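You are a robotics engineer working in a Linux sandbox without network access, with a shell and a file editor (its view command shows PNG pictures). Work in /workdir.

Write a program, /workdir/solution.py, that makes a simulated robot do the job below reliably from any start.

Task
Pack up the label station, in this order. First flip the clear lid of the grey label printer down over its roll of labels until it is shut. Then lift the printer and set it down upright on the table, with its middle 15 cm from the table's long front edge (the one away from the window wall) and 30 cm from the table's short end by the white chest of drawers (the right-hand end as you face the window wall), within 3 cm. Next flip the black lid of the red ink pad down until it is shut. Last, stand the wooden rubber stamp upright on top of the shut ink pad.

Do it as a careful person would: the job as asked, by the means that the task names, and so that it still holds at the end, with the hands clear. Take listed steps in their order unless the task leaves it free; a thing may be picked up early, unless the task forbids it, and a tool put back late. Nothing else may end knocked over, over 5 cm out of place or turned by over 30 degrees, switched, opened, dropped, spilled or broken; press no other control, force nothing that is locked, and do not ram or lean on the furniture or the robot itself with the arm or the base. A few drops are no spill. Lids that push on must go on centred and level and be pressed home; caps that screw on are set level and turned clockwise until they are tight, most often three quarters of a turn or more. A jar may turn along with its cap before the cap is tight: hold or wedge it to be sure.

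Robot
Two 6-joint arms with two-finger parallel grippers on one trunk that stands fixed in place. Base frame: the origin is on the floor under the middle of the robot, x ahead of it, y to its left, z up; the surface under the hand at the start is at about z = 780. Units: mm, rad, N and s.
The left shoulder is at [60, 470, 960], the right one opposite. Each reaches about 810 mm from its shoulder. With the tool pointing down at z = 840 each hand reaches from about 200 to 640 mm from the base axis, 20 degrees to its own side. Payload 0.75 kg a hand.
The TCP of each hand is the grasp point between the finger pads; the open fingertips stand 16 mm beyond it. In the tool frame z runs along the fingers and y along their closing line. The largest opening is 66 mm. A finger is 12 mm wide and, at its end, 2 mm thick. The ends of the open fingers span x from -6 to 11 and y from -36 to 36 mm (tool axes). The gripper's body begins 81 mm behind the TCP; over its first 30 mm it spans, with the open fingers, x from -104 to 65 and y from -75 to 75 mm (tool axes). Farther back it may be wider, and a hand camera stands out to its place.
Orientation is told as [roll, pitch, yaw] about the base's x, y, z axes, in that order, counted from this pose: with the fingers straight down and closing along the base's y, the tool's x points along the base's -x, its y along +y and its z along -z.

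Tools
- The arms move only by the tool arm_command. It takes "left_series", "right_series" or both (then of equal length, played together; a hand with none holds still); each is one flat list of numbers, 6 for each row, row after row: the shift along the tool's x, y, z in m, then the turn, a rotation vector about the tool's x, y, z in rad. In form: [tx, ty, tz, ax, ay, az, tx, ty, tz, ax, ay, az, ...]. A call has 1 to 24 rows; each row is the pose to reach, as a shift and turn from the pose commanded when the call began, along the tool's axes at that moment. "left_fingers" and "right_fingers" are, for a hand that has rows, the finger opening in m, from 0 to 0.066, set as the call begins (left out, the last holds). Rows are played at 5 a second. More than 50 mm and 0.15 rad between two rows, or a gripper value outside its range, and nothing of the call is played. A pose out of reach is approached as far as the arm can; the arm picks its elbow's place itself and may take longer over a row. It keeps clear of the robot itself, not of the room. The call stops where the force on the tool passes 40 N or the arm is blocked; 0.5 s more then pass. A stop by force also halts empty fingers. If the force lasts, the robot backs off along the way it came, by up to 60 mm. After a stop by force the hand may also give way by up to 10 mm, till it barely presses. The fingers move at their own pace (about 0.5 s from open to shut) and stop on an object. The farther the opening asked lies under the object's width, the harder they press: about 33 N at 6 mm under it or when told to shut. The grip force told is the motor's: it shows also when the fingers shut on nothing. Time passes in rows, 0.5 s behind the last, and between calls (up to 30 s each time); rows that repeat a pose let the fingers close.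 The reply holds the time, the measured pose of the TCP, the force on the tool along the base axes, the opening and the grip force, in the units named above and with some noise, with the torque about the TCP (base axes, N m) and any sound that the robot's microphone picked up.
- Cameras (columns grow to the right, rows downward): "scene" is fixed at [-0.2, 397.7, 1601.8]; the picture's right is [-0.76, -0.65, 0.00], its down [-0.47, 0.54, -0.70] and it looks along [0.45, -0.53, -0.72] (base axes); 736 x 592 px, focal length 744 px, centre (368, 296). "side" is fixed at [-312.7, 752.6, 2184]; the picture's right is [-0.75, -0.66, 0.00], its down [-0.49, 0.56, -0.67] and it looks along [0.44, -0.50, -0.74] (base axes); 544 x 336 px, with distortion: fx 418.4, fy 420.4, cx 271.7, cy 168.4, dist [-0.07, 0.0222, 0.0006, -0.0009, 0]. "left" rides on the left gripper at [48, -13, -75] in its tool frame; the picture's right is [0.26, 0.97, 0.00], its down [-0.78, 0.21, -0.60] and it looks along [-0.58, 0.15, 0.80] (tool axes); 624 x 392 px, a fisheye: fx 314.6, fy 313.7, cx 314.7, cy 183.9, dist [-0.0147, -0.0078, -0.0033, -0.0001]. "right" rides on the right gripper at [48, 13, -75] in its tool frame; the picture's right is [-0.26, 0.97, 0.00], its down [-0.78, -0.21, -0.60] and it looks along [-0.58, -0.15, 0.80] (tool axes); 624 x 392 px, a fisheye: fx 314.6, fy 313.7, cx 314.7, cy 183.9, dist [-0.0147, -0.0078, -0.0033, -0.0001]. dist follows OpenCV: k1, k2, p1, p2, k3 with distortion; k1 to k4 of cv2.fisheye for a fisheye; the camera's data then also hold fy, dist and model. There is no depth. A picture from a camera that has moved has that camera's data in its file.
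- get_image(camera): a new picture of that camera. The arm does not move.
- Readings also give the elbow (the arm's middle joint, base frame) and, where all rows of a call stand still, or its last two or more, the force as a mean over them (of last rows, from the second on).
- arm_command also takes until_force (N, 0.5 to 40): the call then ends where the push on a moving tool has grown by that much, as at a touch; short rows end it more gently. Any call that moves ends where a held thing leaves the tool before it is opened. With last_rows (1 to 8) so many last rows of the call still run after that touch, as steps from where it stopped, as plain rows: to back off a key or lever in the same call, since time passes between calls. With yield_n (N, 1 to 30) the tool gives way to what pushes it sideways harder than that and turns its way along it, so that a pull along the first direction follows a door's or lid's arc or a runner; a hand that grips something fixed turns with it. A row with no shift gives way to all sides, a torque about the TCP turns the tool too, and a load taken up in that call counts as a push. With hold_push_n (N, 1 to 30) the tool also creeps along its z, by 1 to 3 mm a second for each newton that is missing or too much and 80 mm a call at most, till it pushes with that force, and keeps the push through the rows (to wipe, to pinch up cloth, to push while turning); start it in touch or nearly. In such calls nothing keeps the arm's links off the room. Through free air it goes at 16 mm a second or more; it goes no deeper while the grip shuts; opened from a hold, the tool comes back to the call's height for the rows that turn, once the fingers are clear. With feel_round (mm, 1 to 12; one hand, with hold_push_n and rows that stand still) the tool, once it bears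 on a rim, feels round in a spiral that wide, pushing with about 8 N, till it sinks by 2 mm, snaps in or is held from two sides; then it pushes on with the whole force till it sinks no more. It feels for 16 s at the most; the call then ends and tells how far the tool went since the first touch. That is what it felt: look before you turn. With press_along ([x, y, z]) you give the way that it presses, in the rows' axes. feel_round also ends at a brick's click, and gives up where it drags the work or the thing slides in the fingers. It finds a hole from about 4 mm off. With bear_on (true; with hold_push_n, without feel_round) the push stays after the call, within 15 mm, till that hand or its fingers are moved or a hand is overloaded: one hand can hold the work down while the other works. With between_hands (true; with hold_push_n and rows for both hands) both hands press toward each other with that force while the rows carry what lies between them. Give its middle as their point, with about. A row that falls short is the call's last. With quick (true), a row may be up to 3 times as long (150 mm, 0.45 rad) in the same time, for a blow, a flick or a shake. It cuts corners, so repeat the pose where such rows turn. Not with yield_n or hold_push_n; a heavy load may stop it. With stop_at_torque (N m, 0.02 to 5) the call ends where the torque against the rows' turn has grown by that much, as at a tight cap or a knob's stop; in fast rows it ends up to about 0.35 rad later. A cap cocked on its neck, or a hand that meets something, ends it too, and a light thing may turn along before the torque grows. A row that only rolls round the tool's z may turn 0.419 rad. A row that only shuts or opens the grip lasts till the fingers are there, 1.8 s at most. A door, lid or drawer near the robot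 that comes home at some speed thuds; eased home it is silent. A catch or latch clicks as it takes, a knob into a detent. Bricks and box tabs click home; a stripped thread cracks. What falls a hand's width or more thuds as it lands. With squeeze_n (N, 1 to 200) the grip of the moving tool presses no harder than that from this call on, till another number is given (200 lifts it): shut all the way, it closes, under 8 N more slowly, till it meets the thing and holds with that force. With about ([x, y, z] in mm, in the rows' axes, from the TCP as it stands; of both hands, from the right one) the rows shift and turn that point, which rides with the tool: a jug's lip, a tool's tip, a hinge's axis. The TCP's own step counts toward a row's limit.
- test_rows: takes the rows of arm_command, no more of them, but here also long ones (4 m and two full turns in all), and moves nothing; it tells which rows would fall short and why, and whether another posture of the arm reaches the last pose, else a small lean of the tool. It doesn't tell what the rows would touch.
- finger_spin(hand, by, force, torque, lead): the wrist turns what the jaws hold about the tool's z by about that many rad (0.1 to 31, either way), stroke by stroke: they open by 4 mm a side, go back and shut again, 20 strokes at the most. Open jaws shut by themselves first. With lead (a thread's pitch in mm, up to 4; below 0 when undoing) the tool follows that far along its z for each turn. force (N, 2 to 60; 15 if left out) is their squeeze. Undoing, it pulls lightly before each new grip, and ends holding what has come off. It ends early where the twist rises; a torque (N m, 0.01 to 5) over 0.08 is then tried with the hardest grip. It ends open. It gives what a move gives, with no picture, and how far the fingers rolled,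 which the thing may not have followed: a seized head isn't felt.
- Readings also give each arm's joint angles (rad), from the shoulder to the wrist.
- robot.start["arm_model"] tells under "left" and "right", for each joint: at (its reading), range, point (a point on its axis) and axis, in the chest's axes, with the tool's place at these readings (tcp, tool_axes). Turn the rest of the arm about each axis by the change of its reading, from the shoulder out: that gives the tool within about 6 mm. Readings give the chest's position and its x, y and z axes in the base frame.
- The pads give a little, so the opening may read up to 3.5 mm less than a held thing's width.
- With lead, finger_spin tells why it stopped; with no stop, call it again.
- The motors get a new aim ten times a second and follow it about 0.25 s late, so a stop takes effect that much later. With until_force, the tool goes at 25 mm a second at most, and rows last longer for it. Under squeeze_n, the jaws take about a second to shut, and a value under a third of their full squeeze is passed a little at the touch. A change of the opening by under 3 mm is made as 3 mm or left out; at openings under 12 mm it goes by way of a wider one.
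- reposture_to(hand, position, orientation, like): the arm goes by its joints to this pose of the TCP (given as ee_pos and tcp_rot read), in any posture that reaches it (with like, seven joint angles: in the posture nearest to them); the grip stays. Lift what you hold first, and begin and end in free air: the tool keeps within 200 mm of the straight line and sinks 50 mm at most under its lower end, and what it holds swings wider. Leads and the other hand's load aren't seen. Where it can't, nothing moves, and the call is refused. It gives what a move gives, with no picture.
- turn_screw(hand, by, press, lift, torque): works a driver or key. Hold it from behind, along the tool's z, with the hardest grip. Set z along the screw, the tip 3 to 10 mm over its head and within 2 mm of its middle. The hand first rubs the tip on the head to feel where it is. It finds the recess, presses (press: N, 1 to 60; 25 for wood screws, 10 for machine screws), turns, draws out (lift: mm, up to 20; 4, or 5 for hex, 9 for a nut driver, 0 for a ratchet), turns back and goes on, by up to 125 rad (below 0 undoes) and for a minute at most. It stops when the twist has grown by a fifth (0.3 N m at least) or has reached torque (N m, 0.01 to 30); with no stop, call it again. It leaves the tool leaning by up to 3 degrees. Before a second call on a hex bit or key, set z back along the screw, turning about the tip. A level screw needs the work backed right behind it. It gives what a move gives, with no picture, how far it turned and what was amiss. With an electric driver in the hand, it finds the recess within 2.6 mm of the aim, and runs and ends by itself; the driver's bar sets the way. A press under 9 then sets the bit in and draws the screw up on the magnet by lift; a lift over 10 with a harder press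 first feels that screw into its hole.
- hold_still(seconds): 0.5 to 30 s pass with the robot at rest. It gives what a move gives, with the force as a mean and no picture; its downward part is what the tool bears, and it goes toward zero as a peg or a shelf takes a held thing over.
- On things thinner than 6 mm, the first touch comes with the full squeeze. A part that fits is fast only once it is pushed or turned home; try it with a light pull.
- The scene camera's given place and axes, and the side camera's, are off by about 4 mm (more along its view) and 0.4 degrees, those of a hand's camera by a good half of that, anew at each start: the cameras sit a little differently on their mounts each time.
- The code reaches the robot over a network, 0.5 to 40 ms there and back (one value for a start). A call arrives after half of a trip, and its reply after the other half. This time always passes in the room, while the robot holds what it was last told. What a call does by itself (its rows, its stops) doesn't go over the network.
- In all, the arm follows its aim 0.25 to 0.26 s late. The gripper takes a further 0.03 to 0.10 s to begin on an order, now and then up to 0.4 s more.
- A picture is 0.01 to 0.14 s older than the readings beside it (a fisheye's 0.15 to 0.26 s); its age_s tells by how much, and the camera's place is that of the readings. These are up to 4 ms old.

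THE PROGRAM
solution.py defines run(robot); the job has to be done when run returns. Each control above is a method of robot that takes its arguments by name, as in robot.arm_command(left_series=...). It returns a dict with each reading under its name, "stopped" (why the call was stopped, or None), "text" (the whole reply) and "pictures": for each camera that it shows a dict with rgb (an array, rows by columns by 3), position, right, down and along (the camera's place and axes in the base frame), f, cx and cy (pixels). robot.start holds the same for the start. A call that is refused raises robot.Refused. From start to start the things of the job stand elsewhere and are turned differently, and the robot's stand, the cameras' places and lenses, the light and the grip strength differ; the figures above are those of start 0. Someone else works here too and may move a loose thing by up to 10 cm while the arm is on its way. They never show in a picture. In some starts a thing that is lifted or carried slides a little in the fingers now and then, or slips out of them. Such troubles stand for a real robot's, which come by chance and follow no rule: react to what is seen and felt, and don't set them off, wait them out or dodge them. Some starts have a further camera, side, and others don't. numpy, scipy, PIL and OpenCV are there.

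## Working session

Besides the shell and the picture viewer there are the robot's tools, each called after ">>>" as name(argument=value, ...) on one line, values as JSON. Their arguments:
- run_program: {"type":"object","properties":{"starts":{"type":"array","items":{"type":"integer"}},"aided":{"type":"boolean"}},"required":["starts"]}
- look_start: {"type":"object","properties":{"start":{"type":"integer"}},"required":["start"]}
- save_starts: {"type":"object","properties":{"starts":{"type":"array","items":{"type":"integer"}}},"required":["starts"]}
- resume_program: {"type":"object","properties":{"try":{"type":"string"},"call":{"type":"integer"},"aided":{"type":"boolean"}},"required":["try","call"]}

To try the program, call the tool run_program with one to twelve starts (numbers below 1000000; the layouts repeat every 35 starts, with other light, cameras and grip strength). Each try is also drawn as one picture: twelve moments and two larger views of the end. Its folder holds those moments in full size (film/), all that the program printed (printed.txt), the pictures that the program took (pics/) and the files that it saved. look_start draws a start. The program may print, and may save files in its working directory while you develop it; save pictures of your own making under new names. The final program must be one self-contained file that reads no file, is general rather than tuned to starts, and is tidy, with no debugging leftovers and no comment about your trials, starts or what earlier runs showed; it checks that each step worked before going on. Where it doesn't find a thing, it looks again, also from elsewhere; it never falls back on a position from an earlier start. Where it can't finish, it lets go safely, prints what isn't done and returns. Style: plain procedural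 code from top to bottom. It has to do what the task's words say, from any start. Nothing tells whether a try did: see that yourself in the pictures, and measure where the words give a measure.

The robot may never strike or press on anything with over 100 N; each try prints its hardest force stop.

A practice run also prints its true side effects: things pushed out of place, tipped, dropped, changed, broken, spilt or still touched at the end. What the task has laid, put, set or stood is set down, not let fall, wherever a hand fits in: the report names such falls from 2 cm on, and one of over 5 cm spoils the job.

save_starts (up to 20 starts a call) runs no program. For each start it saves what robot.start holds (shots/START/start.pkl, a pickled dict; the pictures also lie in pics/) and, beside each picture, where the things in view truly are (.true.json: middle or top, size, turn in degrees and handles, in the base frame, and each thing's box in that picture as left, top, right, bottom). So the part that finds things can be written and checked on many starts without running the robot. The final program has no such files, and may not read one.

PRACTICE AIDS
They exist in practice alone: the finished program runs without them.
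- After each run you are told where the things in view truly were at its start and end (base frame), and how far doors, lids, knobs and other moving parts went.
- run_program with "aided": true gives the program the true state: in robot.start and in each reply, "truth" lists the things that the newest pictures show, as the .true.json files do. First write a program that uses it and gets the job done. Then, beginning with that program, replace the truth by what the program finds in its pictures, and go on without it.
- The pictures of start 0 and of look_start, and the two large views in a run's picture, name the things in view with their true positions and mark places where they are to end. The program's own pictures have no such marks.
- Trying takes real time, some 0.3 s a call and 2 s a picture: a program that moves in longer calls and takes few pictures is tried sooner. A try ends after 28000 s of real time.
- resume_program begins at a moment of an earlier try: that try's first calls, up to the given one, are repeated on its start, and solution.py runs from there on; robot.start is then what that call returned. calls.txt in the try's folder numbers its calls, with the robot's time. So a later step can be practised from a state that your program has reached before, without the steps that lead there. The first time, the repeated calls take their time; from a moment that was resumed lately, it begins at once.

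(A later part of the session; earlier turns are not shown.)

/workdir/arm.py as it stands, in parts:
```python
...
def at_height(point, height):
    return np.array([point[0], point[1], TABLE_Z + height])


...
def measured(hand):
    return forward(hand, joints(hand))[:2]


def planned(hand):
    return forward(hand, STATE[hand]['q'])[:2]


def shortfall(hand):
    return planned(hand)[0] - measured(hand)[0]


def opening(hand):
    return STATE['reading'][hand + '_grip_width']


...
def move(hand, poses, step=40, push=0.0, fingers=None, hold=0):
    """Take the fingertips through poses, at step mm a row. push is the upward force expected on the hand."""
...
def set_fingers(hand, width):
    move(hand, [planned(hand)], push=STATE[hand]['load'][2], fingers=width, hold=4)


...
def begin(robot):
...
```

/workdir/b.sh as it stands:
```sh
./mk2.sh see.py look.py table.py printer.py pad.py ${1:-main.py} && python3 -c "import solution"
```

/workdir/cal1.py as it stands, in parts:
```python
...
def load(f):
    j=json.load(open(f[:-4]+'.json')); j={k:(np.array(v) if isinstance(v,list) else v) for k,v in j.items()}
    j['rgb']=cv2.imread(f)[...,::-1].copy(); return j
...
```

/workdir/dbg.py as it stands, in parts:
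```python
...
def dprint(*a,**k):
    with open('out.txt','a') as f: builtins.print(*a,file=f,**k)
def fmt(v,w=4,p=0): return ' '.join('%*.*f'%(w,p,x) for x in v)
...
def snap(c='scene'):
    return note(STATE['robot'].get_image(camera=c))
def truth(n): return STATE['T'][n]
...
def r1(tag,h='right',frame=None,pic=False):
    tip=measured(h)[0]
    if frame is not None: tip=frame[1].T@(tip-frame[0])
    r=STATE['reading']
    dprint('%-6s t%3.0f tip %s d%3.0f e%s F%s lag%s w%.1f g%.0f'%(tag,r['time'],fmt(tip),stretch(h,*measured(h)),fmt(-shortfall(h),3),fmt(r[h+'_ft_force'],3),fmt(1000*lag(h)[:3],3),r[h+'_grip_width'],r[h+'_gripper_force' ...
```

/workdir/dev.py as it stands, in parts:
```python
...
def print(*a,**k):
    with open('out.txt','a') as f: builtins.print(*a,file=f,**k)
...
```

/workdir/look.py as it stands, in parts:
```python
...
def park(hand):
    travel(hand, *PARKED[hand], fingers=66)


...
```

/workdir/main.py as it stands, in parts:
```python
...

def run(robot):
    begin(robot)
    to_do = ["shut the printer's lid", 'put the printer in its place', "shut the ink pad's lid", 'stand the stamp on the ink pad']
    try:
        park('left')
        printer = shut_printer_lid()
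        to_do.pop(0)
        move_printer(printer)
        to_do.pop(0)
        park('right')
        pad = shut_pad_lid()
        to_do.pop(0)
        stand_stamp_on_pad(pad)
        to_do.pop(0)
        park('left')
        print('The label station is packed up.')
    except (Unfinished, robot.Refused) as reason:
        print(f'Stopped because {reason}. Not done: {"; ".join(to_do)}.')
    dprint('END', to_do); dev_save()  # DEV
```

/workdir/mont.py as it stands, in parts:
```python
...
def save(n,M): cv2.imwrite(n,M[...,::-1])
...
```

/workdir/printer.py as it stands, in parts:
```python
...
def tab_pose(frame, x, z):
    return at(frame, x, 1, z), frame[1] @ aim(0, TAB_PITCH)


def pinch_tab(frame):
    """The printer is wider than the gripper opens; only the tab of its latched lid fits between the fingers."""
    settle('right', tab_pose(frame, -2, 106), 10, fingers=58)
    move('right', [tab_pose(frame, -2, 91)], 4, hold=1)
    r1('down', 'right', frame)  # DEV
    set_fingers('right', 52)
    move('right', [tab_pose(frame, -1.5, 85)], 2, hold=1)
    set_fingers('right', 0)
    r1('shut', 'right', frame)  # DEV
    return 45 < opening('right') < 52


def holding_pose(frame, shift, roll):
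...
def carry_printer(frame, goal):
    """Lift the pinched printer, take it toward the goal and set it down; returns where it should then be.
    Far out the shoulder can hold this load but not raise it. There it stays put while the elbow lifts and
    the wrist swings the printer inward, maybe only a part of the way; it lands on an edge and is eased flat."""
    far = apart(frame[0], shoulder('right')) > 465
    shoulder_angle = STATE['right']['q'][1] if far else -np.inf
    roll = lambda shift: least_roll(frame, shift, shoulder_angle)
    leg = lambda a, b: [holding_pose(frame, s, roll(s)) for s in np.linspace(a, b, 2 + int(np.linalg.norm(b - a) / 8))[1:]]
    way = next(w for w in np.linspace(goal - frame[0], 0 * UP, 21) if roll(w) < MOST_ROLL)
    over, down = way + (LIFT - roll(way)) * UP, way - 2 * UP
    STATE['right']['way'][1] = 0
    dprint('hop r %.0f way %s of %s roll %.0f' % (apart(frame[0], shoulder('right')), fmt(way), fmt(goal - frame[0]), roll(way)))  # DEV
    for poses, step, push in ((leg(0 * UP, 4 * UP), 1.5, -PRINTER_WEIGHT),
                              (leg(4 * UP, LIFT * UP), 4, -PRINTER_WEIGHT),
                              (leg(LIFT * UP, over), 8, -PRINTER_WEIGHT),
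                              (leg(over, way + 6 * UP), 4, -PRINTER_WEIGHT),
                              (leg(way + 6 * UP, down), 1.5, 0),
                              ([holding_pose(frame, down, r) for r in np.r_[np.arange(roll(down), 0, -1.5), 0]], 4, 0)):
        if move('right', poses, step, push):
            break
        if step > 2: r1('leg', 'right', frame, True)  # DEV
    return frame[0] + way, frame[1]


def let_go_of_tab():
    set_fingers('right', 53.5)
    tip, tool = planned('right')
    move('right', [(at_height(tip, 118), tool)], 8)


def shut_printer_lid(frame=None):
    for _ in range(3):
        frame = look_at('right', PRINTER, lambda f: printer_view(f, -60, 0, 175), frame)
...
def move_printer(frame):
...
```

>>> run_program(starts=[76,86,99,71,75,94], aided=true)

```text
start 76: the program ran to its end; ended at 144 s after 90 calls; force stops 0; side effects: none; picture: runs/040_start76/film.png
truly, at the start (base frame, mm): printer lid middle [592.0, -71.0, 890.0], turned to 105.0 degrees (shut 0.0, open 105.0); label printer middle [444.0, -71.0, 820.0], turned -90.0 degrees; sorting table top [756.0, 258.0, 780.0], turned -90.0 degrees; ink pad lid middle [472.0, 38.0, 822.0], turned to 100.3 degrees (shut 0.0, open 178.0); rubber stamp middle [524.0, 258.0, 819.0], turned -112.0 degrees; ink pad middle [497.0, 79.0, 787.0], turned 149.0 degrees; print key middle [396.0, -111.0, 858.0], slid to -0.0 (shut 0.0, open 3.0); printer power switch middle [395.0, -31.0, 859.0], turned to -12.0 degrees (shut -12.0, open 12.0); printer lid latch middle [431.0, -116.0, 864.0], slid to -0.0 (shut 0.0, open 6.0); label roll middle [488.0, -71.0, 828.0], turned 0.0 degrees
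truly, at the end (base frame, mm): printer lid middle [519.0, -257.0, 868.0], turned to 0.2 degrees (shut 0.0, open 105.0); label printer middle [464.0, -259.0, 820.0], turned -88.0 degrees; sorting table top [756.0, 258.0, 780.0], turned -90.0 degrees; ink pad lid middle [496.0, 78.0, 794.0], turned to -0.0 degrees (shut 0.0, open 178.0); rubber stamp middle [500.0, 74.0, 835.0], turned -129.0 degrees; ink pad middle [497.0, 79.0, 787.0], turned 149.0 degrees; print key middle [417.0, -300.0, 858.0], slid to -0.0 (shut 0.0, open 3.0); printer lid latch middle [452.0, -304.0, 864.0], slid to -0.0 (shut 0.0, open 6.0); printer power switch middle [414.0, -220.0, 859.0], turned to -12.0 degrees (shut -12.0, open 12.0); label roll middle [523.0, -255.0, 828.0], turned -178.0 degrees
truly, parts that move: printer lid turns from 0 (shut) to 105 (open) degrees: 105 at the start, -0 to 105 on the way, 0.2 at the end; ink pad lid turns from 0 (shut) to 178 (open) degrees: 100.3 at the start, -0 to 100.3 on the way, -0 at the end; print key slides from 0 (shut) to 3 (open) mm: -0 at the start, -0 to -0 on the way, -0 at the end; printer power switch turns from -12 (shut) to 12 (open) degrees: -12 at the start, -12 to -12 on the way, -12 at the end; printer lid latch slides from 0 (shut) to 6 (open) mm: -0 at the start, -0 to 1.6 on the way, -0 at the end; parcel scale tare button slides from 0 (shut) to 2 (open) mm: -0 at the start, -0 to -0 on the way, -0 at the end; clear key slides from 0 (shut) to 3 (open) mm: -0 at the start, -0 to -0 on the way, -0 at the end
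The label station is packed up.

start 86: the program ran to its end; ended at 157 s after 99 calls; force stops 0; side effects: none; picture: runs/040_start86/film.png
truly, at the start (base frame, mm): printer lid middle [563.0, -15.0, 890.0], turned to 105.0 degrees (shut 0.0, open 105.0); label printer middle [415.0, -15.0, 820.0], turned -90.0 degrees; sorting table top [756.0, 308.0, 780.0], turned -90.0 degrees; ink pad lid middle [498.0, 134.0, 822.0], turned to 100.3 degrees (shut 0.0, open 178.0); rubber stamp middle [396.0, 294.0, 819.0], turned 51.0 degrees; ink pad middle [457.0, 159.0, 787.0], turned -121.0 degrees; print key middle [367.0, -55.0, 858.0], slid to -0.0 (shut 0.0, open 3.0); printer lid latch middle [402.0, -60.0, 864.0], slid to -0.0 (shut 0.0, open 6.0); printer power switch middle [366.0, 25.0, 859.0], turned to -12.0 degrees (shut -12.0, open 12.0); label roll middle [459.0, -15.0, 828.0], turned 0.0 degrees
truly, at the end (base frame, mm): printer lid middle [527.0, -193.0, 868.0], turned to 0.2 degrees (shut 0.0, open 105.0); label printer middle [472.0, -193.0, 820.0], turned -90.0 degrees; sorting table top [756.0, 308.0, 780.0], turned -90.0 degrees; ink pad lid middle [458.0, 158.0, 794.0], turned to -0.0 degrees (shut 0.0, open 178.0); rubber stamp middle [460.0, 162.0, 835.0], turned 41.0 degrees; ink pad middle [457.0, 159.0, 787.0], turned -121.0 degrees; print key middle [424.0, -234.0, 858.0], slid to -0.0 (shut 0.0, open 3.0); printer lid latch middle [459.0, -239.0, 864.0], slid to -0.0 (shut 0.0, open 6.0); printer power switch middle [423.0, -154.0, 859.0], turned to -12.0 degrees (shut -12.0, open 12.0); label roll middle [532.0, -191.0, 828.0], turned -180.0 degrees
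truly, parts that move: printer lid turns from 0 (shut) to 105 (open) degrees: 105 at the start, -0 to 105 on the way, 0.2 at the end; ink pad lid turns from 0 (shut) to 178 (open) degrees: 100.3 at the start, -0 to 100.3 on the way, -0 at the end; print key slides from 0 (shut) to 3 (open) mm: -0 at the start, -0 to -0 on the way, -0 at the end; printer lid latch slides from 0 (shut) to 6 (open) mm: -0 at the start, -0 to 0.5 on the way, -0 at the end; printer power switch turns from -12 (shut) to 12 (open) degrees: -12 at the start, -12 to -12 on the way, -12 at the end; parcel scale tare button slides from 0 (shut) to 2 (open) mm: -0 at the start, -0 to -0 on the way, -0 at the end
The label station is packed up.

start 99: the program ran to its end; ended at 144 s after 96 calls; force stops 0; side effects: none; picture: runs/040_start99/film.png
truly, at the start (base frame, mm): printer lid middle [613.0, -67.0, 890.0], turned to 105.0 degrees (shut 0.0, open 105.0); label printer middle [465.0, -67.0, 820.0], turned -90.0 degrees; sorting table top [706.0, 307.0, 780.0], turned -90.0 degrees; ink pad lid middle [447.0, 117.0, 822.0], turned to 100.3 degrees (shut 0.0, open 178.0); rubber stamp middle [329.0, 327.0, 819.0], turned -41.0 degrees; ink pad middle [460.0, 164.0, 787.0], turned 164.0 degrees; print key middle [417.0, -107.0, 858.0], slid to -0.0 (shut 0.0, open 3.0); printer power switch middle [416.0, -27.0, 859.0], turned to -12.0 degrees (shut -12.0, open 12.0); printer lid latch middle [452.0, -112.0, 864.0], slid to -0.0 (shut 0.0, open 6.0); label roll middle [509.0, -67.0, 828.0], turned 0.0 degrees
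truly, at the end (base frame, mm): printer lid middle [471.0, -202.0, 868.0], turned to 0.2 degrees (shut 0.0, open 105.0); label printer middle [416.0, -205.0, 820.0], turned -87.0 degrees; sorting table top [706.0, 307.0, 780.0], turned -90.0 degrees; ink pad lid middle [460.0, 163.0, 794.0], turned to -0.0 degrees (shut 0.0, open 178.0); rubber stamp middle [461.0, 158.0, 835.0], turned -51.0 degrees; ink pad middle [460.0, 164.0, 787.0], turned 164.0 degrees; print key middle [370.0, -247.0, 858.0], slid to -0.0 (shut 0.0, open 3.0); printer lid latch middle [405.0, -250.0, 864.0], slid to -0.0 (shut 0.0, open 6.0); printer power switch middle [366.0, -167.0, 859.0], turned to -12.0 degrees (shut -12.0, open 12.0); label roll middle [475.0, -200.0, 828.0], turned -177.0 degrees
truly, parts that move: printer lid turns from 0 (shut) to 105 (open) degrees: 105 at the start, -0 to 105 on the way, 0.2 at the end; ink pad lid turns from 0 (shut) to 178 (open) degrees: 100.3 at the start, -0 to 100.3 on the way, -0 at the end; print key slides from 0 (shut) to 3 (open) mm: -0 at the start, -0 to -0 on the way, -0 at the end; printer power switch turns from -12 (shut) to 12 (open) degrees: -12 at the start, -12 to -12 on the way, -12 at the end; printer lid latch slides from 0 (shut) to 6 (open) mm: -0 at the start, -0 to 3.2 on the way, -0 at the end; parcel scale tare button slides from 0 (shut) to 2 (open) mm: -0 at the start, -0 to -0 on the way, -0 at the end; booking dial turns from -45 (shut) to 45 (open) degrees: 45 at the start, 45 to 45 on the way, 45 at the end; scanner trigger slides from 0 (shut) to 4 (open) mm: -0 at the start, -0 to -0 on the way, -0 at the end
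The label station is packed up.

start 71: the program ran to its end; ended at 151 s after 96 calls; force stops 0; side effects: none; picture: runs/040_start71/film.png
truly, at the start (base frame, mm): printer lid middle [582.0, -67.0, 890.0], turned to 105.0 degrees (shut 0.0, open 105.0); label printer middle [434.0, -67.0, 820.0], turned -90.0 degrees; sorting table top [706.0, 258.0, 780.0], turned -90.0 degrees; ink pad lid middle [358.0, 158.0, 822.0], turned to 100.3 degrees (shut 0.0, open 178.0); rubber stamp middle [522.0, 164.0, 819.0], turned -88.0 degrees; ink pad middle [383.0, 117.0, 787.0], turned 31.0 degrees; printer power switch middle [385.0, -27.0, 859.0], turned to -12.0 degrees (shut -12.0, open 12.0); print key middle [386.0, -107.0, 858.0], slid to -0.0 (shut 0.0, open 3.0); printer lid latch middle [421.0, -112.0, 864.0], slid to -0.0 (shut 0.0, open 6.0); label roll middle [478.0, -67.0, 828.0], turned 0.0 degrees
truly, at the end (base frame, mm): printer lid middle [466.0, -245.0, 868.0], turned to 0.3 degrees (shut 0.0, open 105.0); label printer middle [411.0, -246.0, 820.0], turned -90.0 degrees; sorting table top [706.0, 258.0, 780.0], turned -90.0 degrees; ink pad lid middle [382.0, 118.0, 794.0], turned to -0.0 degrees (shut 0.0, open 178.0); rubber stamp middle [385.0, 117.0, 835.0], turned -102.0 degrees; ink pad middle [383.0, 117.0, 787.0], turned 31.0 degrees; print key middle [363.0, -286.0, 858.0], slid to -0.0 (shut 0.0, open 3.0); printer lid latch middle [398.0, -291.0, 864.0], slid to -0.0 (shut 0.0, open 6.0); printer power switch middle [362.0, -206.0, 859.0], turned to -12.0 degrees (shut -12.0, open 12.0); label roll middle [472.0, -242.0, 828.0], turned -180.0 degrees
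truly, parts that move: printer lid turns from 0 (shut) to 105 (open) degrees: 105 at the start, -0 to 105 on the way, 0.3 at the end; ink pad lid turns from 0 (shut) to 178 (open) degrees: 100.3 at the start, -0 to 100.3 on the way, -0 at the end; printer power switch turns from -12 (shut) to 12 (open) degrees: -12 at the start, -12 to -12 on the way, -12 at the end; print key slides from 0 (shut) to 3 (open) mm: -0 at the start, -0 to -0 on the way, -0 at the end; printer lid latch slides from 0 (shut) to 6 (open) mm: -0 at the start, -0 to 3.8 on the way, -0 at the end; parcel scale tare button slides from 0 (shut) to 2 (open) mm: -0 at the start, -0 to -0 on the way, -0 at the end; clear key slides from 0 (shut) to 3 (open) mm: -0 at the start, -0 to -0 on the way, -0 at the end
The label station is packed up.

start 75: the program ran to its end; ended at 147 s after 98 calls; force stops 0; side effects: none; picture: runs/040_start75/film.png
truly, at the start (base frame, mm): printer lid middle [500.0, -8.0, 890.0], turned to 105.0 degrees (shut 0.0, open 105.0); label printer middle [352.0, -8.0, 820.0], turned -90.0 degrees; sorting table top [656.0, 307.0, 780.0], turned -90.0 degrees; ink pad lid middle [253.0, 227.0, 822.0], turned to 100.3 degrees (shut 0.0, open 178.0); rubber stamp middle [286.0, 300.0, 819.0], turned -102.0 degrees; ink pad middle [276.0, 185.0, 787.0], turned 28.0 degrees; mailing bag middle [615.0, 291.0, 793.0], turned -164.0 degrees; mailing bag middle [647.0, 525.0, 795.0], turned -70.0 degrees; printer power switch middle [303.0, 32.0, 859.0], turned to -12.0 degrees (shut -12.0, open 12.0); label roll middle [396.0, -8.0, 828.0], turned 0.0 degrees
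truly, at the end (base frame, mm): printer lid middle [429.0, -199.0, 868.0], turned to 0.3 degrees (shut 0.0, open 105.0); label printer middle [374.0, -200.0, 820.0], turned -89.0 degrees; sorting table top [656.0, 307.0, 780.0], turned -90.0 degrees; ink pad lid middle [276.0, 185.0, 794.0], turned to -0.0 degrees (shut 0.0, open 178.0); rubber stamp middle [275.0, 182.0, 835.0], turned -117.0 degrees; ink pad middle [276.0, 185.0, 787.0], turned 28.0 degrees; printer lid latch middle [362.0, -245.0, 864.0], slid to -0.0 (shut 0.0, open 6.0); print key middle [326.0, -241.0, 858.0], slid to -0.0 (shut 0.0, open 3.0); printer power switch middle [324.0, -161.0, 859.0], turned to -12.0 degrees (shut -12.0, open 12.0); label roll middle [435.0, -199.0, 828.0], turned -179.0 degrees; mailing bag middle [647.0, 525.0, 795.0], turned -70.0 degrees; mailing bag middle [615.0, 291.0, 793.0], turned -164.0 degrees; delivery card middle [580.0, -210.0, 780.0], turned -90.0 degrees
truly, parts that move: printer lid turns from 0 (shut) to 105 (open) degrees: 105 at the start, -0 to 105 on the way, 0.3 at the end; ink pad lid turns from 0 (shut) to 178 (open) degrees: 100.3 at the start, -0 to 100.3 on the way, -0 at the end; printer power switch turns from -12 (shut) to 12 (open) degrees: -12 at the start, -12 to -12 on the way, -12 at the end; print key slides from 0 (shut) to 3 (open) mm: -0 at the start, -0 to -0 on the way, -0 at the end; printer lid latch slides from 0 (shut) to 6 (open) mm: -0 at the start, -0 to 2.1 on the way, -0 at the end; parcel scale tare button slides from 0 (shut) to 2 (open) mm: -0 at the start, -0 to -0 on the way, -0 at the end
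The label station is packed up.

start 94: the program ran to its end; ended at 176 s after 120 calls; force stops 0; side effects: none; picture: runs/040_start94/film.png
truly, at the start (base frame, mm): printer lid middle [622.0, -114.0, 890.0], turned to 105.0 degrees (shut 0.0, open 105.0); label printer middle [474.0, -114.0, 820.0], turned -90.0 degrees; sorting table top [706.0, 307.0, 780.0], turned -90.0 degrees; ink pad lid middle [404.0, 71.0, 822.0], turned to 100.3 degrees (shut 0.0, open 178.0); rubber stamp middle [455.0, 241.0, 819.0], turned -106.0 degrees; ink pad middle [446.0, 94.0, 787.0], turned 118.0 degrees; printer power switch middle [425.0, -74.0, 859.0], turned to -12.0 degrees (shut -12.0, open 12.0); print key middle [426.0, -154.0, 858.0], slid to -0.0 (shut 0.0, open 3.0); printer lid latch middle [461.0, -159.0, 864.0], slid to -0.0 (shut 0.0, open 6.0); label roll middle [518.0, -114.0, 828.0], turned 0.0 degrees
truly, at the end (base frame, mm): printer lid middle [493.0, -200.0, 868.0], turned to -0.0 degrees (shut 0.0, open 105.0); label printer middle [439.0, -206.0, 820.0], turned -83.0 degrees; sorting table top [706.0, 307.0, 780.0], turned -90.0 degrees; ink pad lid middle [445.0, 94.0, 794.0], turned to -0.0 degrees (shut 0.0, open 178.0); rubber stamp middle [450.0, 90.0, 835.0], turned -120.0 degrees; ink pad middle [446.0, 94.0, 787.0], turned 118.0 degrees; print key middle [396.0, -252.0, 858.0], slid to -0.0 (shut 0.0, open 3.0); printer lid latch middle [431.0, -253.0, 864.0], slid to -0.0 (shut 0.0, open 6.0); printer power switch middle [386.0, -173.0, 859.0], turned to -12.0 degrees (shut -12.0, open 12.0); label roll middle [482.0, -198.0, 828.0], turned 7.0 degrees
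truly, parts that move: printer lid turns from 0 (shut) to 105 (open) degrees: 105 at the start, -0 to 105 on the way, -0 at the end; ink pad lid turns from 0 (shut) to 178 (open) degrees: 100.3 at the start, -0 to 100.3 on the way, -0 at the end; printer power switch turns from -12 (shut) to 12 (open) degrees: -12 at the start, -12 to -12 on the way, -12 at the end; print key slides from 0 (shut) to 3 (open) mm: -0 at the start, -0 to -0 on the way, -0 at the end; printer lid latch slides from 0 (shut) to 6 (open) mm: -0 at the start, -0 to 1.6 on the way, -0 at the end; parcel scale tare button slides from 0 (shut) to 2 (open) mm: -0 at the start, -0 to -0 on the way, -0 at the end; clear key slides from 0 (shut) to 3 (open) mm: -0 at the start, -0 to -0 on the way, -0 at the end; scanner trigger slides from 0 (shut) to 4 (open) mm: -0 at the start, -0 to -0 on the way, -0 at the end
The label station is packed up.
```

```bash
cd /workdir; cat runs/040_start71/out.txt | cut -c1-190; python3 -c "
import json
for t in json.load(open('shots/0/pics/000_scene.true.json')) if False else []: pass
"; ls shots/0 shots/0/pics; ls runs/040_start71
```

```text
  t  3 scene printer q0.75 at  436  -71  780 yaw    1 lean 0.0 | true  434  -67 yaw 0 tilt 0
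  mount right -2.0  0.7  2.5 0.50
  t  9 right printer q0.89 at  425  -79  774 yaw    6 lean 3.7 | true  434  -67 yaw 0 tilt 0 zero  0.0  0.0  0.0  0.0  0.0  0.0
  mount right -2.0  0.9  2.3 0.50
  t 11 right printer q0.89 at  445  -80  779 yaw    2 lean 1.5 | true  434  -67 yaw 0 tilt 0 zero -0.6 -0.1 -0.1 -1.8 -1.7  3.9
  mount right -2.5  0.9  2.3 0.45
  t 14 right printer q0.84 at  447  -77  779 yaw    2 lean 1.1 | true  434  -67 yaw 0 tilt 0 zero -0.6 -0.1 -0.1 -2.1 -2.2  3.9
  >> ['heard: click']
click0 t 24 tip   24  -36  106 d432 e  2  -1   5 F  3   2   7 lag -0  -2  -7 w0.0 g26 
  mount right -1.5  0.7  2.3 0.44
  goal  431 -262  780 1.0
  mount right -1.6  0.5  2.5 0.35
  goal  429 -259  780 1.0
  mount right -2.2  0.9  2.5 0.49
  t 38 right printer q0.77 at  453  -80  782 yaw    1 lean 0.2 | true  434  -67 yaw 0 tilt 0 zero -0.7 -0.1 -0.1 -2.3 -2.5  3.9
down   t 44 tip   -4   -2   91 d537 e -2  -3   0 F  3   5   6 lag  2   5  -4 w57.8 g0 
shut   t 49 tip   -2    0   87 d536 e -1  -1   2 F -6  -4   4 lag  5   4  -6 w49.4 g34 
hop r 555 way  -12  -90    0 of  -24 -181    0 roll 20
leg    t 54 tip   -3    2  127 d555 e -2  -3  -2 F -7  -8 -20 lag  0  61  31 w49.5 g33  P  428  -69  858 yaw 1 tilt 5 FL,FR,RL,RR  41  48  26  33
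leg    t 57 tip  -17  -55  127 d549 e -2  -1   3 F 10  12  -8 lag -3  50  -0 w49.5 g33  P  416 -140  861 yaw 0 tilt 21 FL,FR,RL,RR  30  74  11  55
leg    t 59 tip  -18  -57  111 d541 e -3  -1   3 F 13  17  -7 lag  5  50   6 w49.5 g33  P  417 -141  843 yaw 0 tilt 20 FL,FR,RL,RR   9  52  -3  40
leg    t 64 tip  -22  -89   87 d464 e -6   0   4 F 10  15   4 lag 14  30  -2 w49.0 g33  P  419 -157  820 yaw 0 tilt 0 FL,FR,RL,RR  -0  -0  -0  -0
  mount right -1.6  0.6  3.4 0.48
  t 69 right printer q0.72 at  434 -169  781 yaw    1 lean 0.8 | true  419 -157 yaw 0 tilt 0 zero -0.7 -0.0 -0.1 -2.3 -2.6  3.9
down   t 73 tip    0    1   92 d466 e  2  -0   1 F  2   4   7 lag  1   4  -7 w58.0 g0 
shut   t 78 tip    1    0   85 d465 e  2  -0   0 F -2  -0   6 lag  4   5  -4 w49.2 g33 
hop r 482 way   -6  -91    0 of   -6  -91    0 roll 20
leg    t 84 tip   -0    9  131 d495 e  1   0  -1 F -5  -6 -19 lag  1  55  25 w49.4 g33  P  415 -153  865 yaw 0 tilt 6 FL,FR,RL,RR  42  53  36  48
leg    t 87 tip   -9  -51  126 d483 e  1   2   1 F  9   8 -10 lag  1  47   1 w49.4 g33  P  409 -226  862 yaw 0 tilt 22 FL,FR,RL,RR  23  71  17  66
leg    t 88 tip   -9  -54  109 d472 e  1   2   1 F  9  11  -8 lag  5  47   2 w49.4 g33  P  410 -228  845 yaw 0 tilt 20 FL,FR,RL,RR   7  51   3  47
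leg    t 94 tip  -11  -87   85 d406 e -1   2   2 F  8  11   2 lag 14  28  -2 w49.2 g33  P  411 -245  820 yaw 0 tilt 0 FL,FR,RL,RR   0   0   0   0
  mount right -1.9  0.9  2.9 0.47
  t 98 right printer q0.73 at  425 -258  781 yaw    1 lean 0.6 | true  411 -246 yaw 0 tilt 0 zero -0.7 -0.0 -0.1 -2.5 -2.7  3.9
placed   -4    4    0
  t102 scene pad     q0.45 at  386  112  780 yaw   31 lean 0.0 | true  383  117 yaw 31 tilt 0
  mount left -0.1 -0.7  2.6 0.44
  t105 left  pad     q0.76 at  381  129  773 yaw   31 lean 3.1 | true  383  117 yaw 31 tilt 0 zero  0.0  0.0  0.0  0.0  0.0  0.0
  mount left -0.5 -1.1  2.1 0.47
  t107 left  pad     q0.86 at  394  120  779 yaw   31 lean 0.7 | true  383  117 yaw 31 tilt 0 zero -0.1 -0.3 -0.2 -0.5 -1.9  0.4
  >> ['heard: thud']
pushed t114 tip    2  -12   45 d494 e  3  -1  10 F-13  14   2 lag -4 -13   8 w0.0 g26 
  mount left  0.1 -1.0  2.0 0.47
  sight left ink pad none -1.00
  mount left -0.3 -1.1  1.7 0.48
  t120 left  pad     q0.88 at  392  119  784 yaw   31 lean 0.4 | true  383  117 yaw 31 tilt 0 zero -0.1 -0.3 -0.3 -0.3 -2.1  0.4
  t120 scene stamp   q0.93 at  525  159  780 yaw  -87 lean 0.0 | true  522  164 yaw -88 tilt 0
  mount left  0.1 -0.8  2.0 0.50
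  t123 left  stamp   q0.94 at  536  166  778 yaw  -85 lean 2.0 | true  522  164 yaw -88 tilt 0 zero -0.1 -0.2 -0.2 -0.3 -2.2  0.4
pitch 80
knob   t133 tip    5   -3   47 d537 e -0   0  -3 F -2   2   1 lag -1   1   5 w26.8 g33 
over   t137 tip    2   -9   83 d469 e  2  -2   3 F 15 -16  -4 lag -2  31  -8 w26.8 g32 
set    t141 tip    2   -8   63 d463 e  1  -2   3 F  2  -1   7 lag -1 -12  -9 w26.8 g33 
  mount left -0.0 -0.8  1.2 0.50
  t148 left  stamp   q0.78 at  397  116  780 yaw -100 lean 2.4 | true  385  117 yaw -102 tilt 0 zero  0.1 -0.3 -0.2  0.1 -2.0 -0.6
END []
shots/0:
pics
start.pkl

shots/0/pics:
000_left.json
000_left.png
000_left.true.json
000_right.json
000_right.png
000_right.true.json
000_scene.json
000_scene.png
000_scene.true.json
000_side.json
000_side.png
000_side.true.json
calls.txt
film
film.png
log.pkl
out.txt
pics
printed.txt
solution.py
```

```bash
cd /workdir; python3 -c "
import json
d=json.load(open('shots/0/pics/000_scene.true.json'))
L=d if isinstance(d,list) else d.get('things',d)
for t in L: print(t)
" | cut -c1-330; cat runs/040_start99/out.txt | grep -E 'down|shut|click|hop|leg|printer' | cut -c1-190
```

```text
{'name': 'printer lid', 'centre': [517.0, -136.0, 890.0], 'handles': [[540.0, -136.0, 946.0]], 'moves': 'turns', 'axis': [0.0, 1.0, 0.0], 'pivot': [479.0, -136.0, 843.0], 'now': 105.0, 'shut_open': [0.0, 105.0], 'box': [293, 224, 383, 326]}
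{'name': 'label printer', 'centre': [369.0, -136.0, 820.0], 'size': [130.0, 218.0, 79.0], 'yaw': -90.0, 'tilt': 0, 'foot_top_z': [780.0, 859.0], 'box': [328, 292, 500, 440]}
{'name': 'sorting table', 'top': [706.0, 258.0, 780.0], 'size': [1585.0, 832.0], 'yaw': -90.0}
{'name': 'ink pad lid', 'centre': [421.0, 45.0, 822.0], 'handles': [[423.0, 43.0, 863.0]], 'moves': 'turns', 'axis': [0.76, 0.65, 0.0], 'pivot': [413.0, 54.0, 788.0], 'now': 100.3, 'shut_open': [0.0, 178.0], 'box': [253, 403, 340, 451]}
{'name': 'rubber stamp', 'centre': [492.0, 267.0, 819.0], 'size': [62.0, 32.0, 78.0], 'yaw': 118.0, 'tilt': 0, 'foot_top_z': [780.0, 858.0], 'handles': [[492.0, 267.0, 841.0]], 'box': [96, 494, 145, 558]}
{'name': 'ink pad', 'centre': [389.0, 82.0, 787.0], 'size': [110.0, 71.0, 13.0], 'yaw': -139.0, 'tilt': 0, 'foot_top_z': [780.0, 793.0], 'box': [249, 451, 340, 504]}
{'name': 'print key', 'centre': [321.0, -176.0, 858.0], 'moves': 'slides', 'axis': [0.0, 0.0, -1.0], 'now': -0.0, 'shut_open': [0.0, 3.0], 'box': [456, 338, 473, 353]}
{'name': 'printer lid latch', 'centre': [356.0, -181.0, 864.0], 'handles': [[349.0, -181.0, 875.0]], 'moves': 'slides', 'axis': [-1.0, 0.0, 0.0], 'now': -0.0, 'shut_open': [0.0, 6.0], 'box': [431, 317, 457, 339]}
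{'name': 'printer power switch', 'centre': [320.0, -96.0, 859.0], 'moves': 'turns', 'axis': [0.0, 1.0, 0.0], 'pivot': [321.0, -96.0, 857.0], 'now': -12.0, 'shut_open': [-12.0, 12.0], 'box': [417, 371, 440, 392]}
{'name': 'label roll', 'centre': [413.0, -136.0, 828.0], 'size': [72.0, 72.0, 64.0], 'yaw': 0.0, 'tilt': 90, 'foot_top_z': [786.0, 869.0], 'box': [357, 310, 425, 367]}
{'name': 'parcel scale tare button', 'centre': [655.0, -101.0, 809.0], 'handles': [[655.0, -101.0, 811.0]], 'moves': 'slides', 'axis': [0.0, 0.0, -1.0], 'now': -0.0, 'shut_open': [0.0, 2.0]}
{'name': 'delivery card', 'centre': [630.0, -260.0, 780.0], 'size': [127.0, 76.0, 0.0], 'yaw': -90.0, 'tilt': 0, 'foot_top_z': [780.0, 780.0], 'box': [292, 227, 378, 281]}
{'name': 'mailing bag', 'centre': [665.0, 241.0, 793.0], 'size': [154.0, 216.0, 26.0], 'yaw': -164.0, 'tilt': 0, 'foot_top_z': [780.0, 806.0], 'box': [0, 371, 148, 521]}
  t  3 scene printer q0.73 at  463  -56  780 yaw    0 lean 0.0 | true  465  -67 yaw 0 tilt 0
  t  6 right printer q0.85 at  473  -73  784 yaw    6 lean 2.2 | true  465  -67 yaw 0 tilt 0 zero  0.0  0.0  0.0  0.0  0.0  0.0
  t  8 right printer q0.89 at  470  -75  779 yaw    1 lean 0.7 | true  465  -67 yaw 0 tilt 0 zero -0.6  0.1  0.0  1.2 -0.1  4.1
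  t 12 right printer q0.83 at  470  -75  776 yaw    1 lean 2.3 | true  465  -67 yaw 0 tilt 0 zero -0.6  0.0  0.0  1.4 -0.3  4.1
  >> ['heard: click']
click6 t 22 tip   21  -33  102 d447 e -1   2   3 F  6   4  11 lag  0 -23 -12 w0.0 g22 
  t 36 right printer q0.78 at  468  -68  781 yaw    1 lean 0.6 | true  465  -67 yaw 0 tilt 0 zero -0.7 -0.1 -0.1  2.2 -0.5  4.0
down   t 42 tip   -2   -1   89 d556 e  0  -2  -2 F  4   5   7 lag  1 -12  -4 w58.0 g0 
shut   t 47 tip   -2    1   83 d556 e -0  -0  -2 F  3   6   8 lag  4  -8 -10 w48.8 g28 
hop r 574 way  -26  -83    0 of  -43 -139    0 roll 20
leg    t 52 tip   -0    1  126 d572 e  1  -2  -3 F-10 -12 -20 lag -4  50  15 w48.8 g27  P  466  -69  861 yaw 0 tilt 2 FL,FR,RL,RR  39  43  39  43
leg    t 55 tip  -29  -47  123 d566 e -0  -0  -1 F 13  15  -8 lag -2  41  -4 w48.8 g28  P  438 -132  860 yaw 0 tilt 21 FL,FR,RL,RR  21  66  19  64
leg    t 56 tip  -29  -48  108 d560 e -0  -0   0 F 13  18  -8 lag  3  39  -3 w48.8 g28  P  437 -133  845 yaw 0 tilt 20 FL,FR,RL,RR   5  50   5  50
leg    t 61 tip  -31  -82   82 d480 e -3   0  -1 F 13  17   2 lag  7  26 -15 w47.9 g26  P  435 -150  820 yaw 0 tilt 0 FL,FR,RL,RR  -0  -0  -0  -0
  t 66 right printer q0.73 at  436 -143  780 yaw    1 lean 0.5 | true  433 -143 yaw 1 tilt 0 zero -0.7 -0.1 -0.1  2.3 -0.6  4.0
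down   t 72 tip   -4    2   90 d484 e -2   1  -1 F  3   4   7 lag -0 -10  -9 w57.8 g0 
shut   t 77 tip   -3    2   87 d482 e -2   1   2 F  0   3  11 lag  2 -18  -5 w49.5 g28 
hop r 499 way  -11  -63    0 of  -11  -63    0 roll 15
leg    t 82 tip   -3    8  133 d510 e -2   0   1 F -8 -10 -18 lag -4  34  22 w49.7 g28  P  425 -140  863 yaw 1 tilt 9 FL,FR,RL,RR  50  59  24  33
leg    t 85 tip  -16  -32  132 d504 e -1   1   4 F  9   9  -7 lag -5  28  -5 w49.7 g28  P  413 -190  863 yaw 1 tilt 19 FL,FR,RL,RR  38  75  12  48
leg    t 86 tip  -16  -34  109 d491 e -2   2   4 F  8  11  -5 lag  2  27  -3 w49.7 g28  P  416 -191  840 yaw 1 tilt 15 FL,FR,RL,RR  11  44  -4  29
leg    t 91 tip  -19  -56   87 d434 e -5   5   4 F  9  14   5 lag 11  11 -12 w49.1 g28  P  418 -201  820 yaw 1 tilt 0 FL,FR,RL,RR  -0  -0  -0  -0
  t 96 right printer q0.74 at  419 -203  780 yaw    3 lean 0.2 | true  416 -205 yaw 3 tilt 0 zero -0.7 -0.1 -0.1  2.3 -0.7  4.1
```

View /workdir/runs/040_start71/film.png

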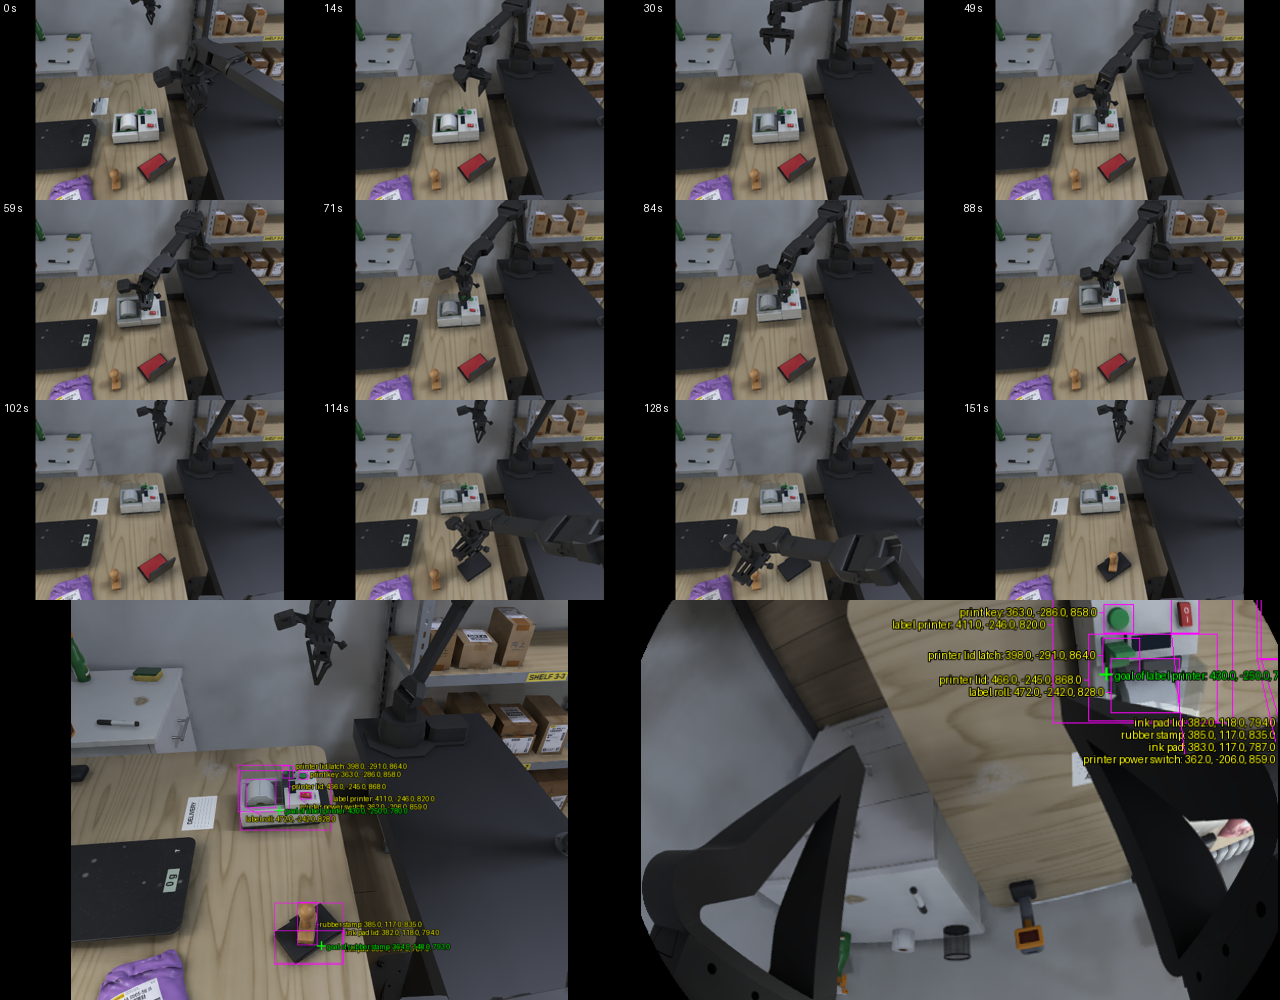

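```bash
cd /workdir; ls runs/040_start71/film; python3 -c "
from PIL import Image
import glob
im=Image.open('runs/040_start71/film.png').crop((230,880,470,980)).resize((1200,500),Image.LANCZOS); im.save('v/z.png')
"; grep -o '"goal[^}]*' -r shots/0/pics/*.true.json | head; cat lay.py | head -30
```

```text
00_0s.png
01_14s.png
02_30s.png
03_49s.png
04_59s.png
05_71s.png
06_84s.png
07_88s.png
08_102s.png
09_114s.png
10_128s.png
11_151s.png
import json,glob,numpy as np
def truth(s):
    T={}
    for f in sorted(glob.glob(f'shots/{s}/pics/*.true.json')):
        for t in json.load(open(f))['things']: T.setdefault(t['name'],t)
    return T
if __name__=='__main__':
  for s in range(35):
    T=truth(s); tb=T['sorting table']['top']; g=np.array([tb[0]-276,tb[1]-508])
    p=np.array(T['label printer']['centre'][:2]); pad=T['ink pad']; st=T.get('rubber stamp',{})
    c=p+[14,65]
    print('%2d pr %4d %4d goal %d %d move %3d D0 %d Dg %d | pad rel contact %4d %4d yaw %4d abs %d %d| stamp %s %s'%(s,*p,*g,np.linalg.norm(g-p),np.hypot(*(c-[60,470])),np.hypot(*(g+[14,65]-[60,470])),*(np.array(pad['centre'][:2])-c),pad['yaw'],*pad['centre'][:2],st.get('centre',[0,0])[:2],st.get('yaw')))
```

View /workdir/v/z.png

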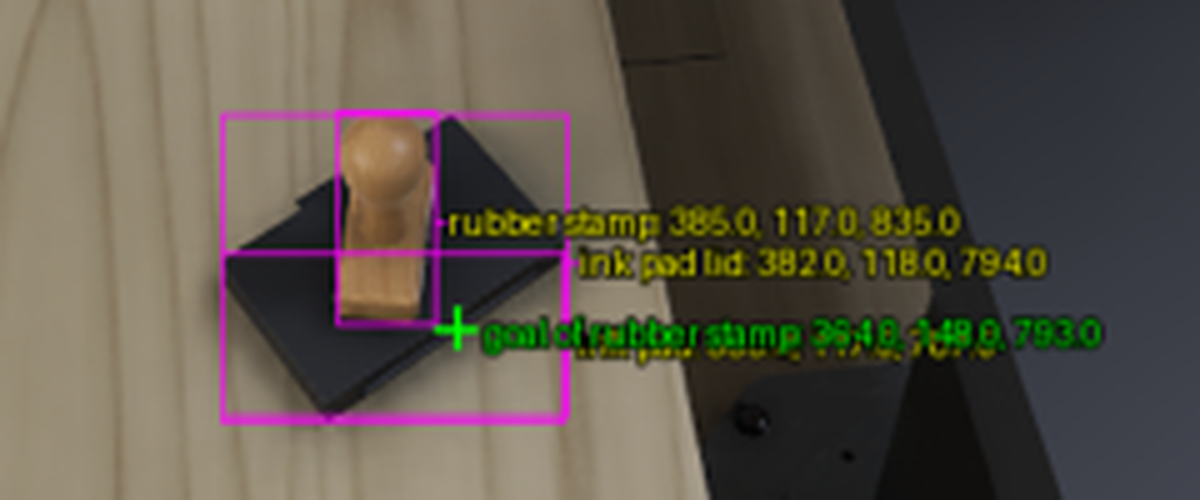

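View /workdir/runs/040_start86/film.png

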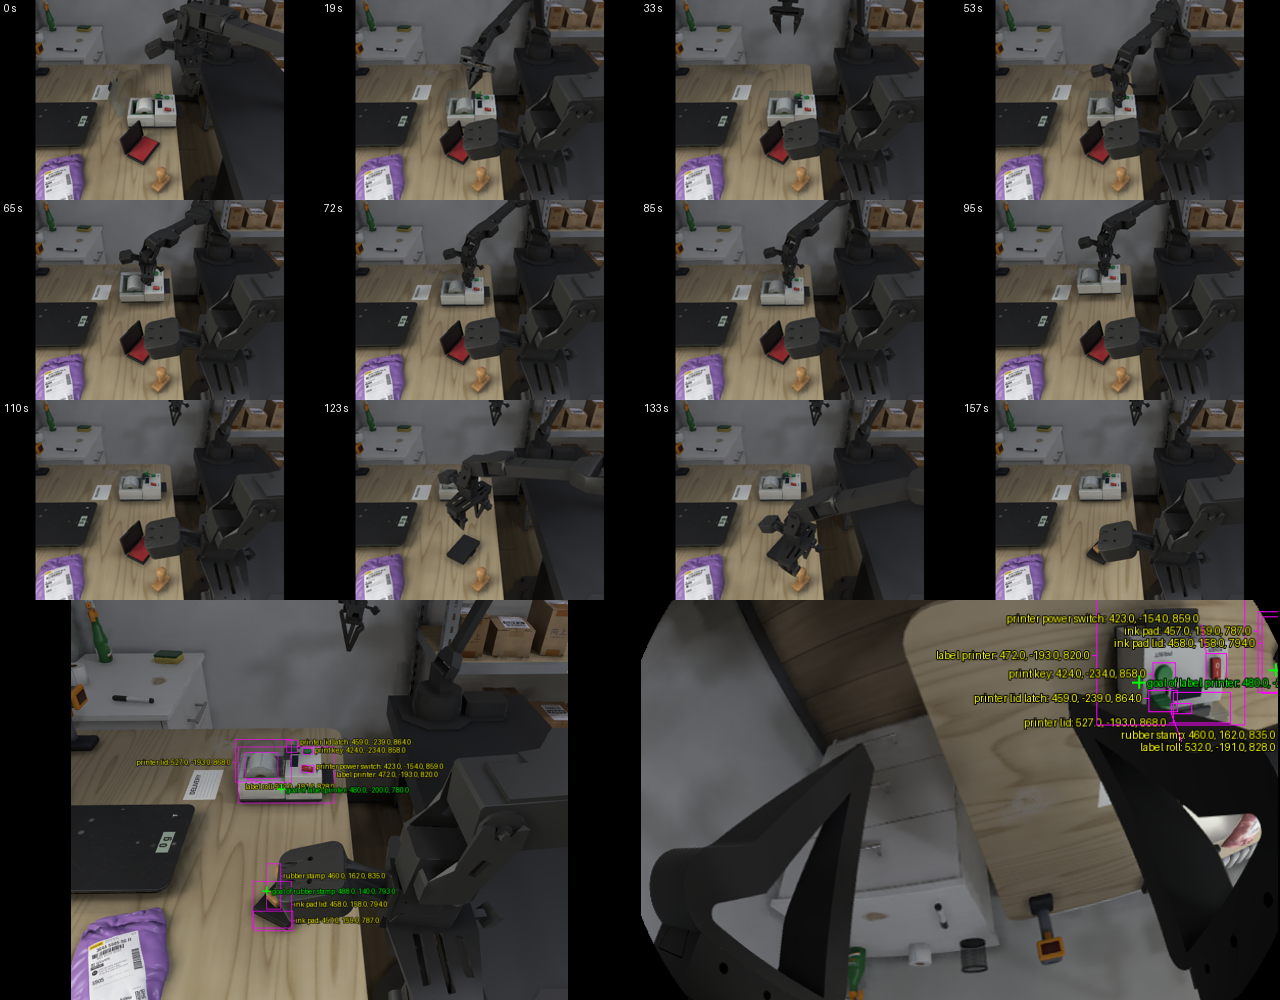

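```bash
cd /workdir; cat >> dbg.py <<'E'
def latch(tag):
    v=None
    for c in ('right','scene'):
        T={t['name']:t for t in snap(c).get('truth',[])}
        if 'printer lid latch' in T: v=T['printer lid latch']['now']; break
    t=truth('label printer'); tip=measured('right')[0]
    dprint('LATCH %-8s %s  P %s yaw %d tilt %d tip %s e %s w%.1f'%(tag,v,fmt(t['centre']),t['yaw']+90,t['tilt'],fmt(tip),fmt(-shortfall('right'),4,1),opening('right')))
E
cp printer.py old/printer_040.py
python3 - <<'E'
s=open('printer.py').read()
s=s.replace("""    move('right', [tab_pose(frame, -2, 91)], 4, hold=1)
""","""    latch('above')
    move('right', [tab_pose(frame, -2, 91)], 4, hold=1)
    latch('91')
""").replace("""    set_fingers('right', 52)
    move('right', [tab_pose(frame, -1.5, 85)], 2, hold=1)
    set_fingers('right', 0)
""","""    set_fingers('right', 52)
    latch('52')
    move('right', [tab_pose(frame, -1.5, 85)], 2, hold=1)
    latch('85')
    set_fingers('right', 0)
    latch('shut')
""").replace("""        if step > 2: r1('leg', 'right', frame, True)  # DEV
""","""        latch('leg')
""").replace("""    set_fingers('right', 53.5)
    tip, tool = planned('right')
    move('right', [(at_height(tip, 118), tool)], 8)
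""","""    set_fingers('right', 53.5)
    latch('open')
    tip, tool = planned('right')
    for z in (90,95,100,118):
        move('right', [(at_height(tip, z), tool)], 8)
        latch('up%d'%z)
""")
open('printer_dbg.py','w').write(s)
open('m_latch.py','w').write('''
def run(robot):
    begin(robot)
    park('left')
    printer = shut_printer_lid()
    move_printer(printer)
''')
E
./mk2.sh see.py look.py table.py printer_dbg.py pad.py m_latch.py && python3 -c "import solution"
```

```text
(no output)
```

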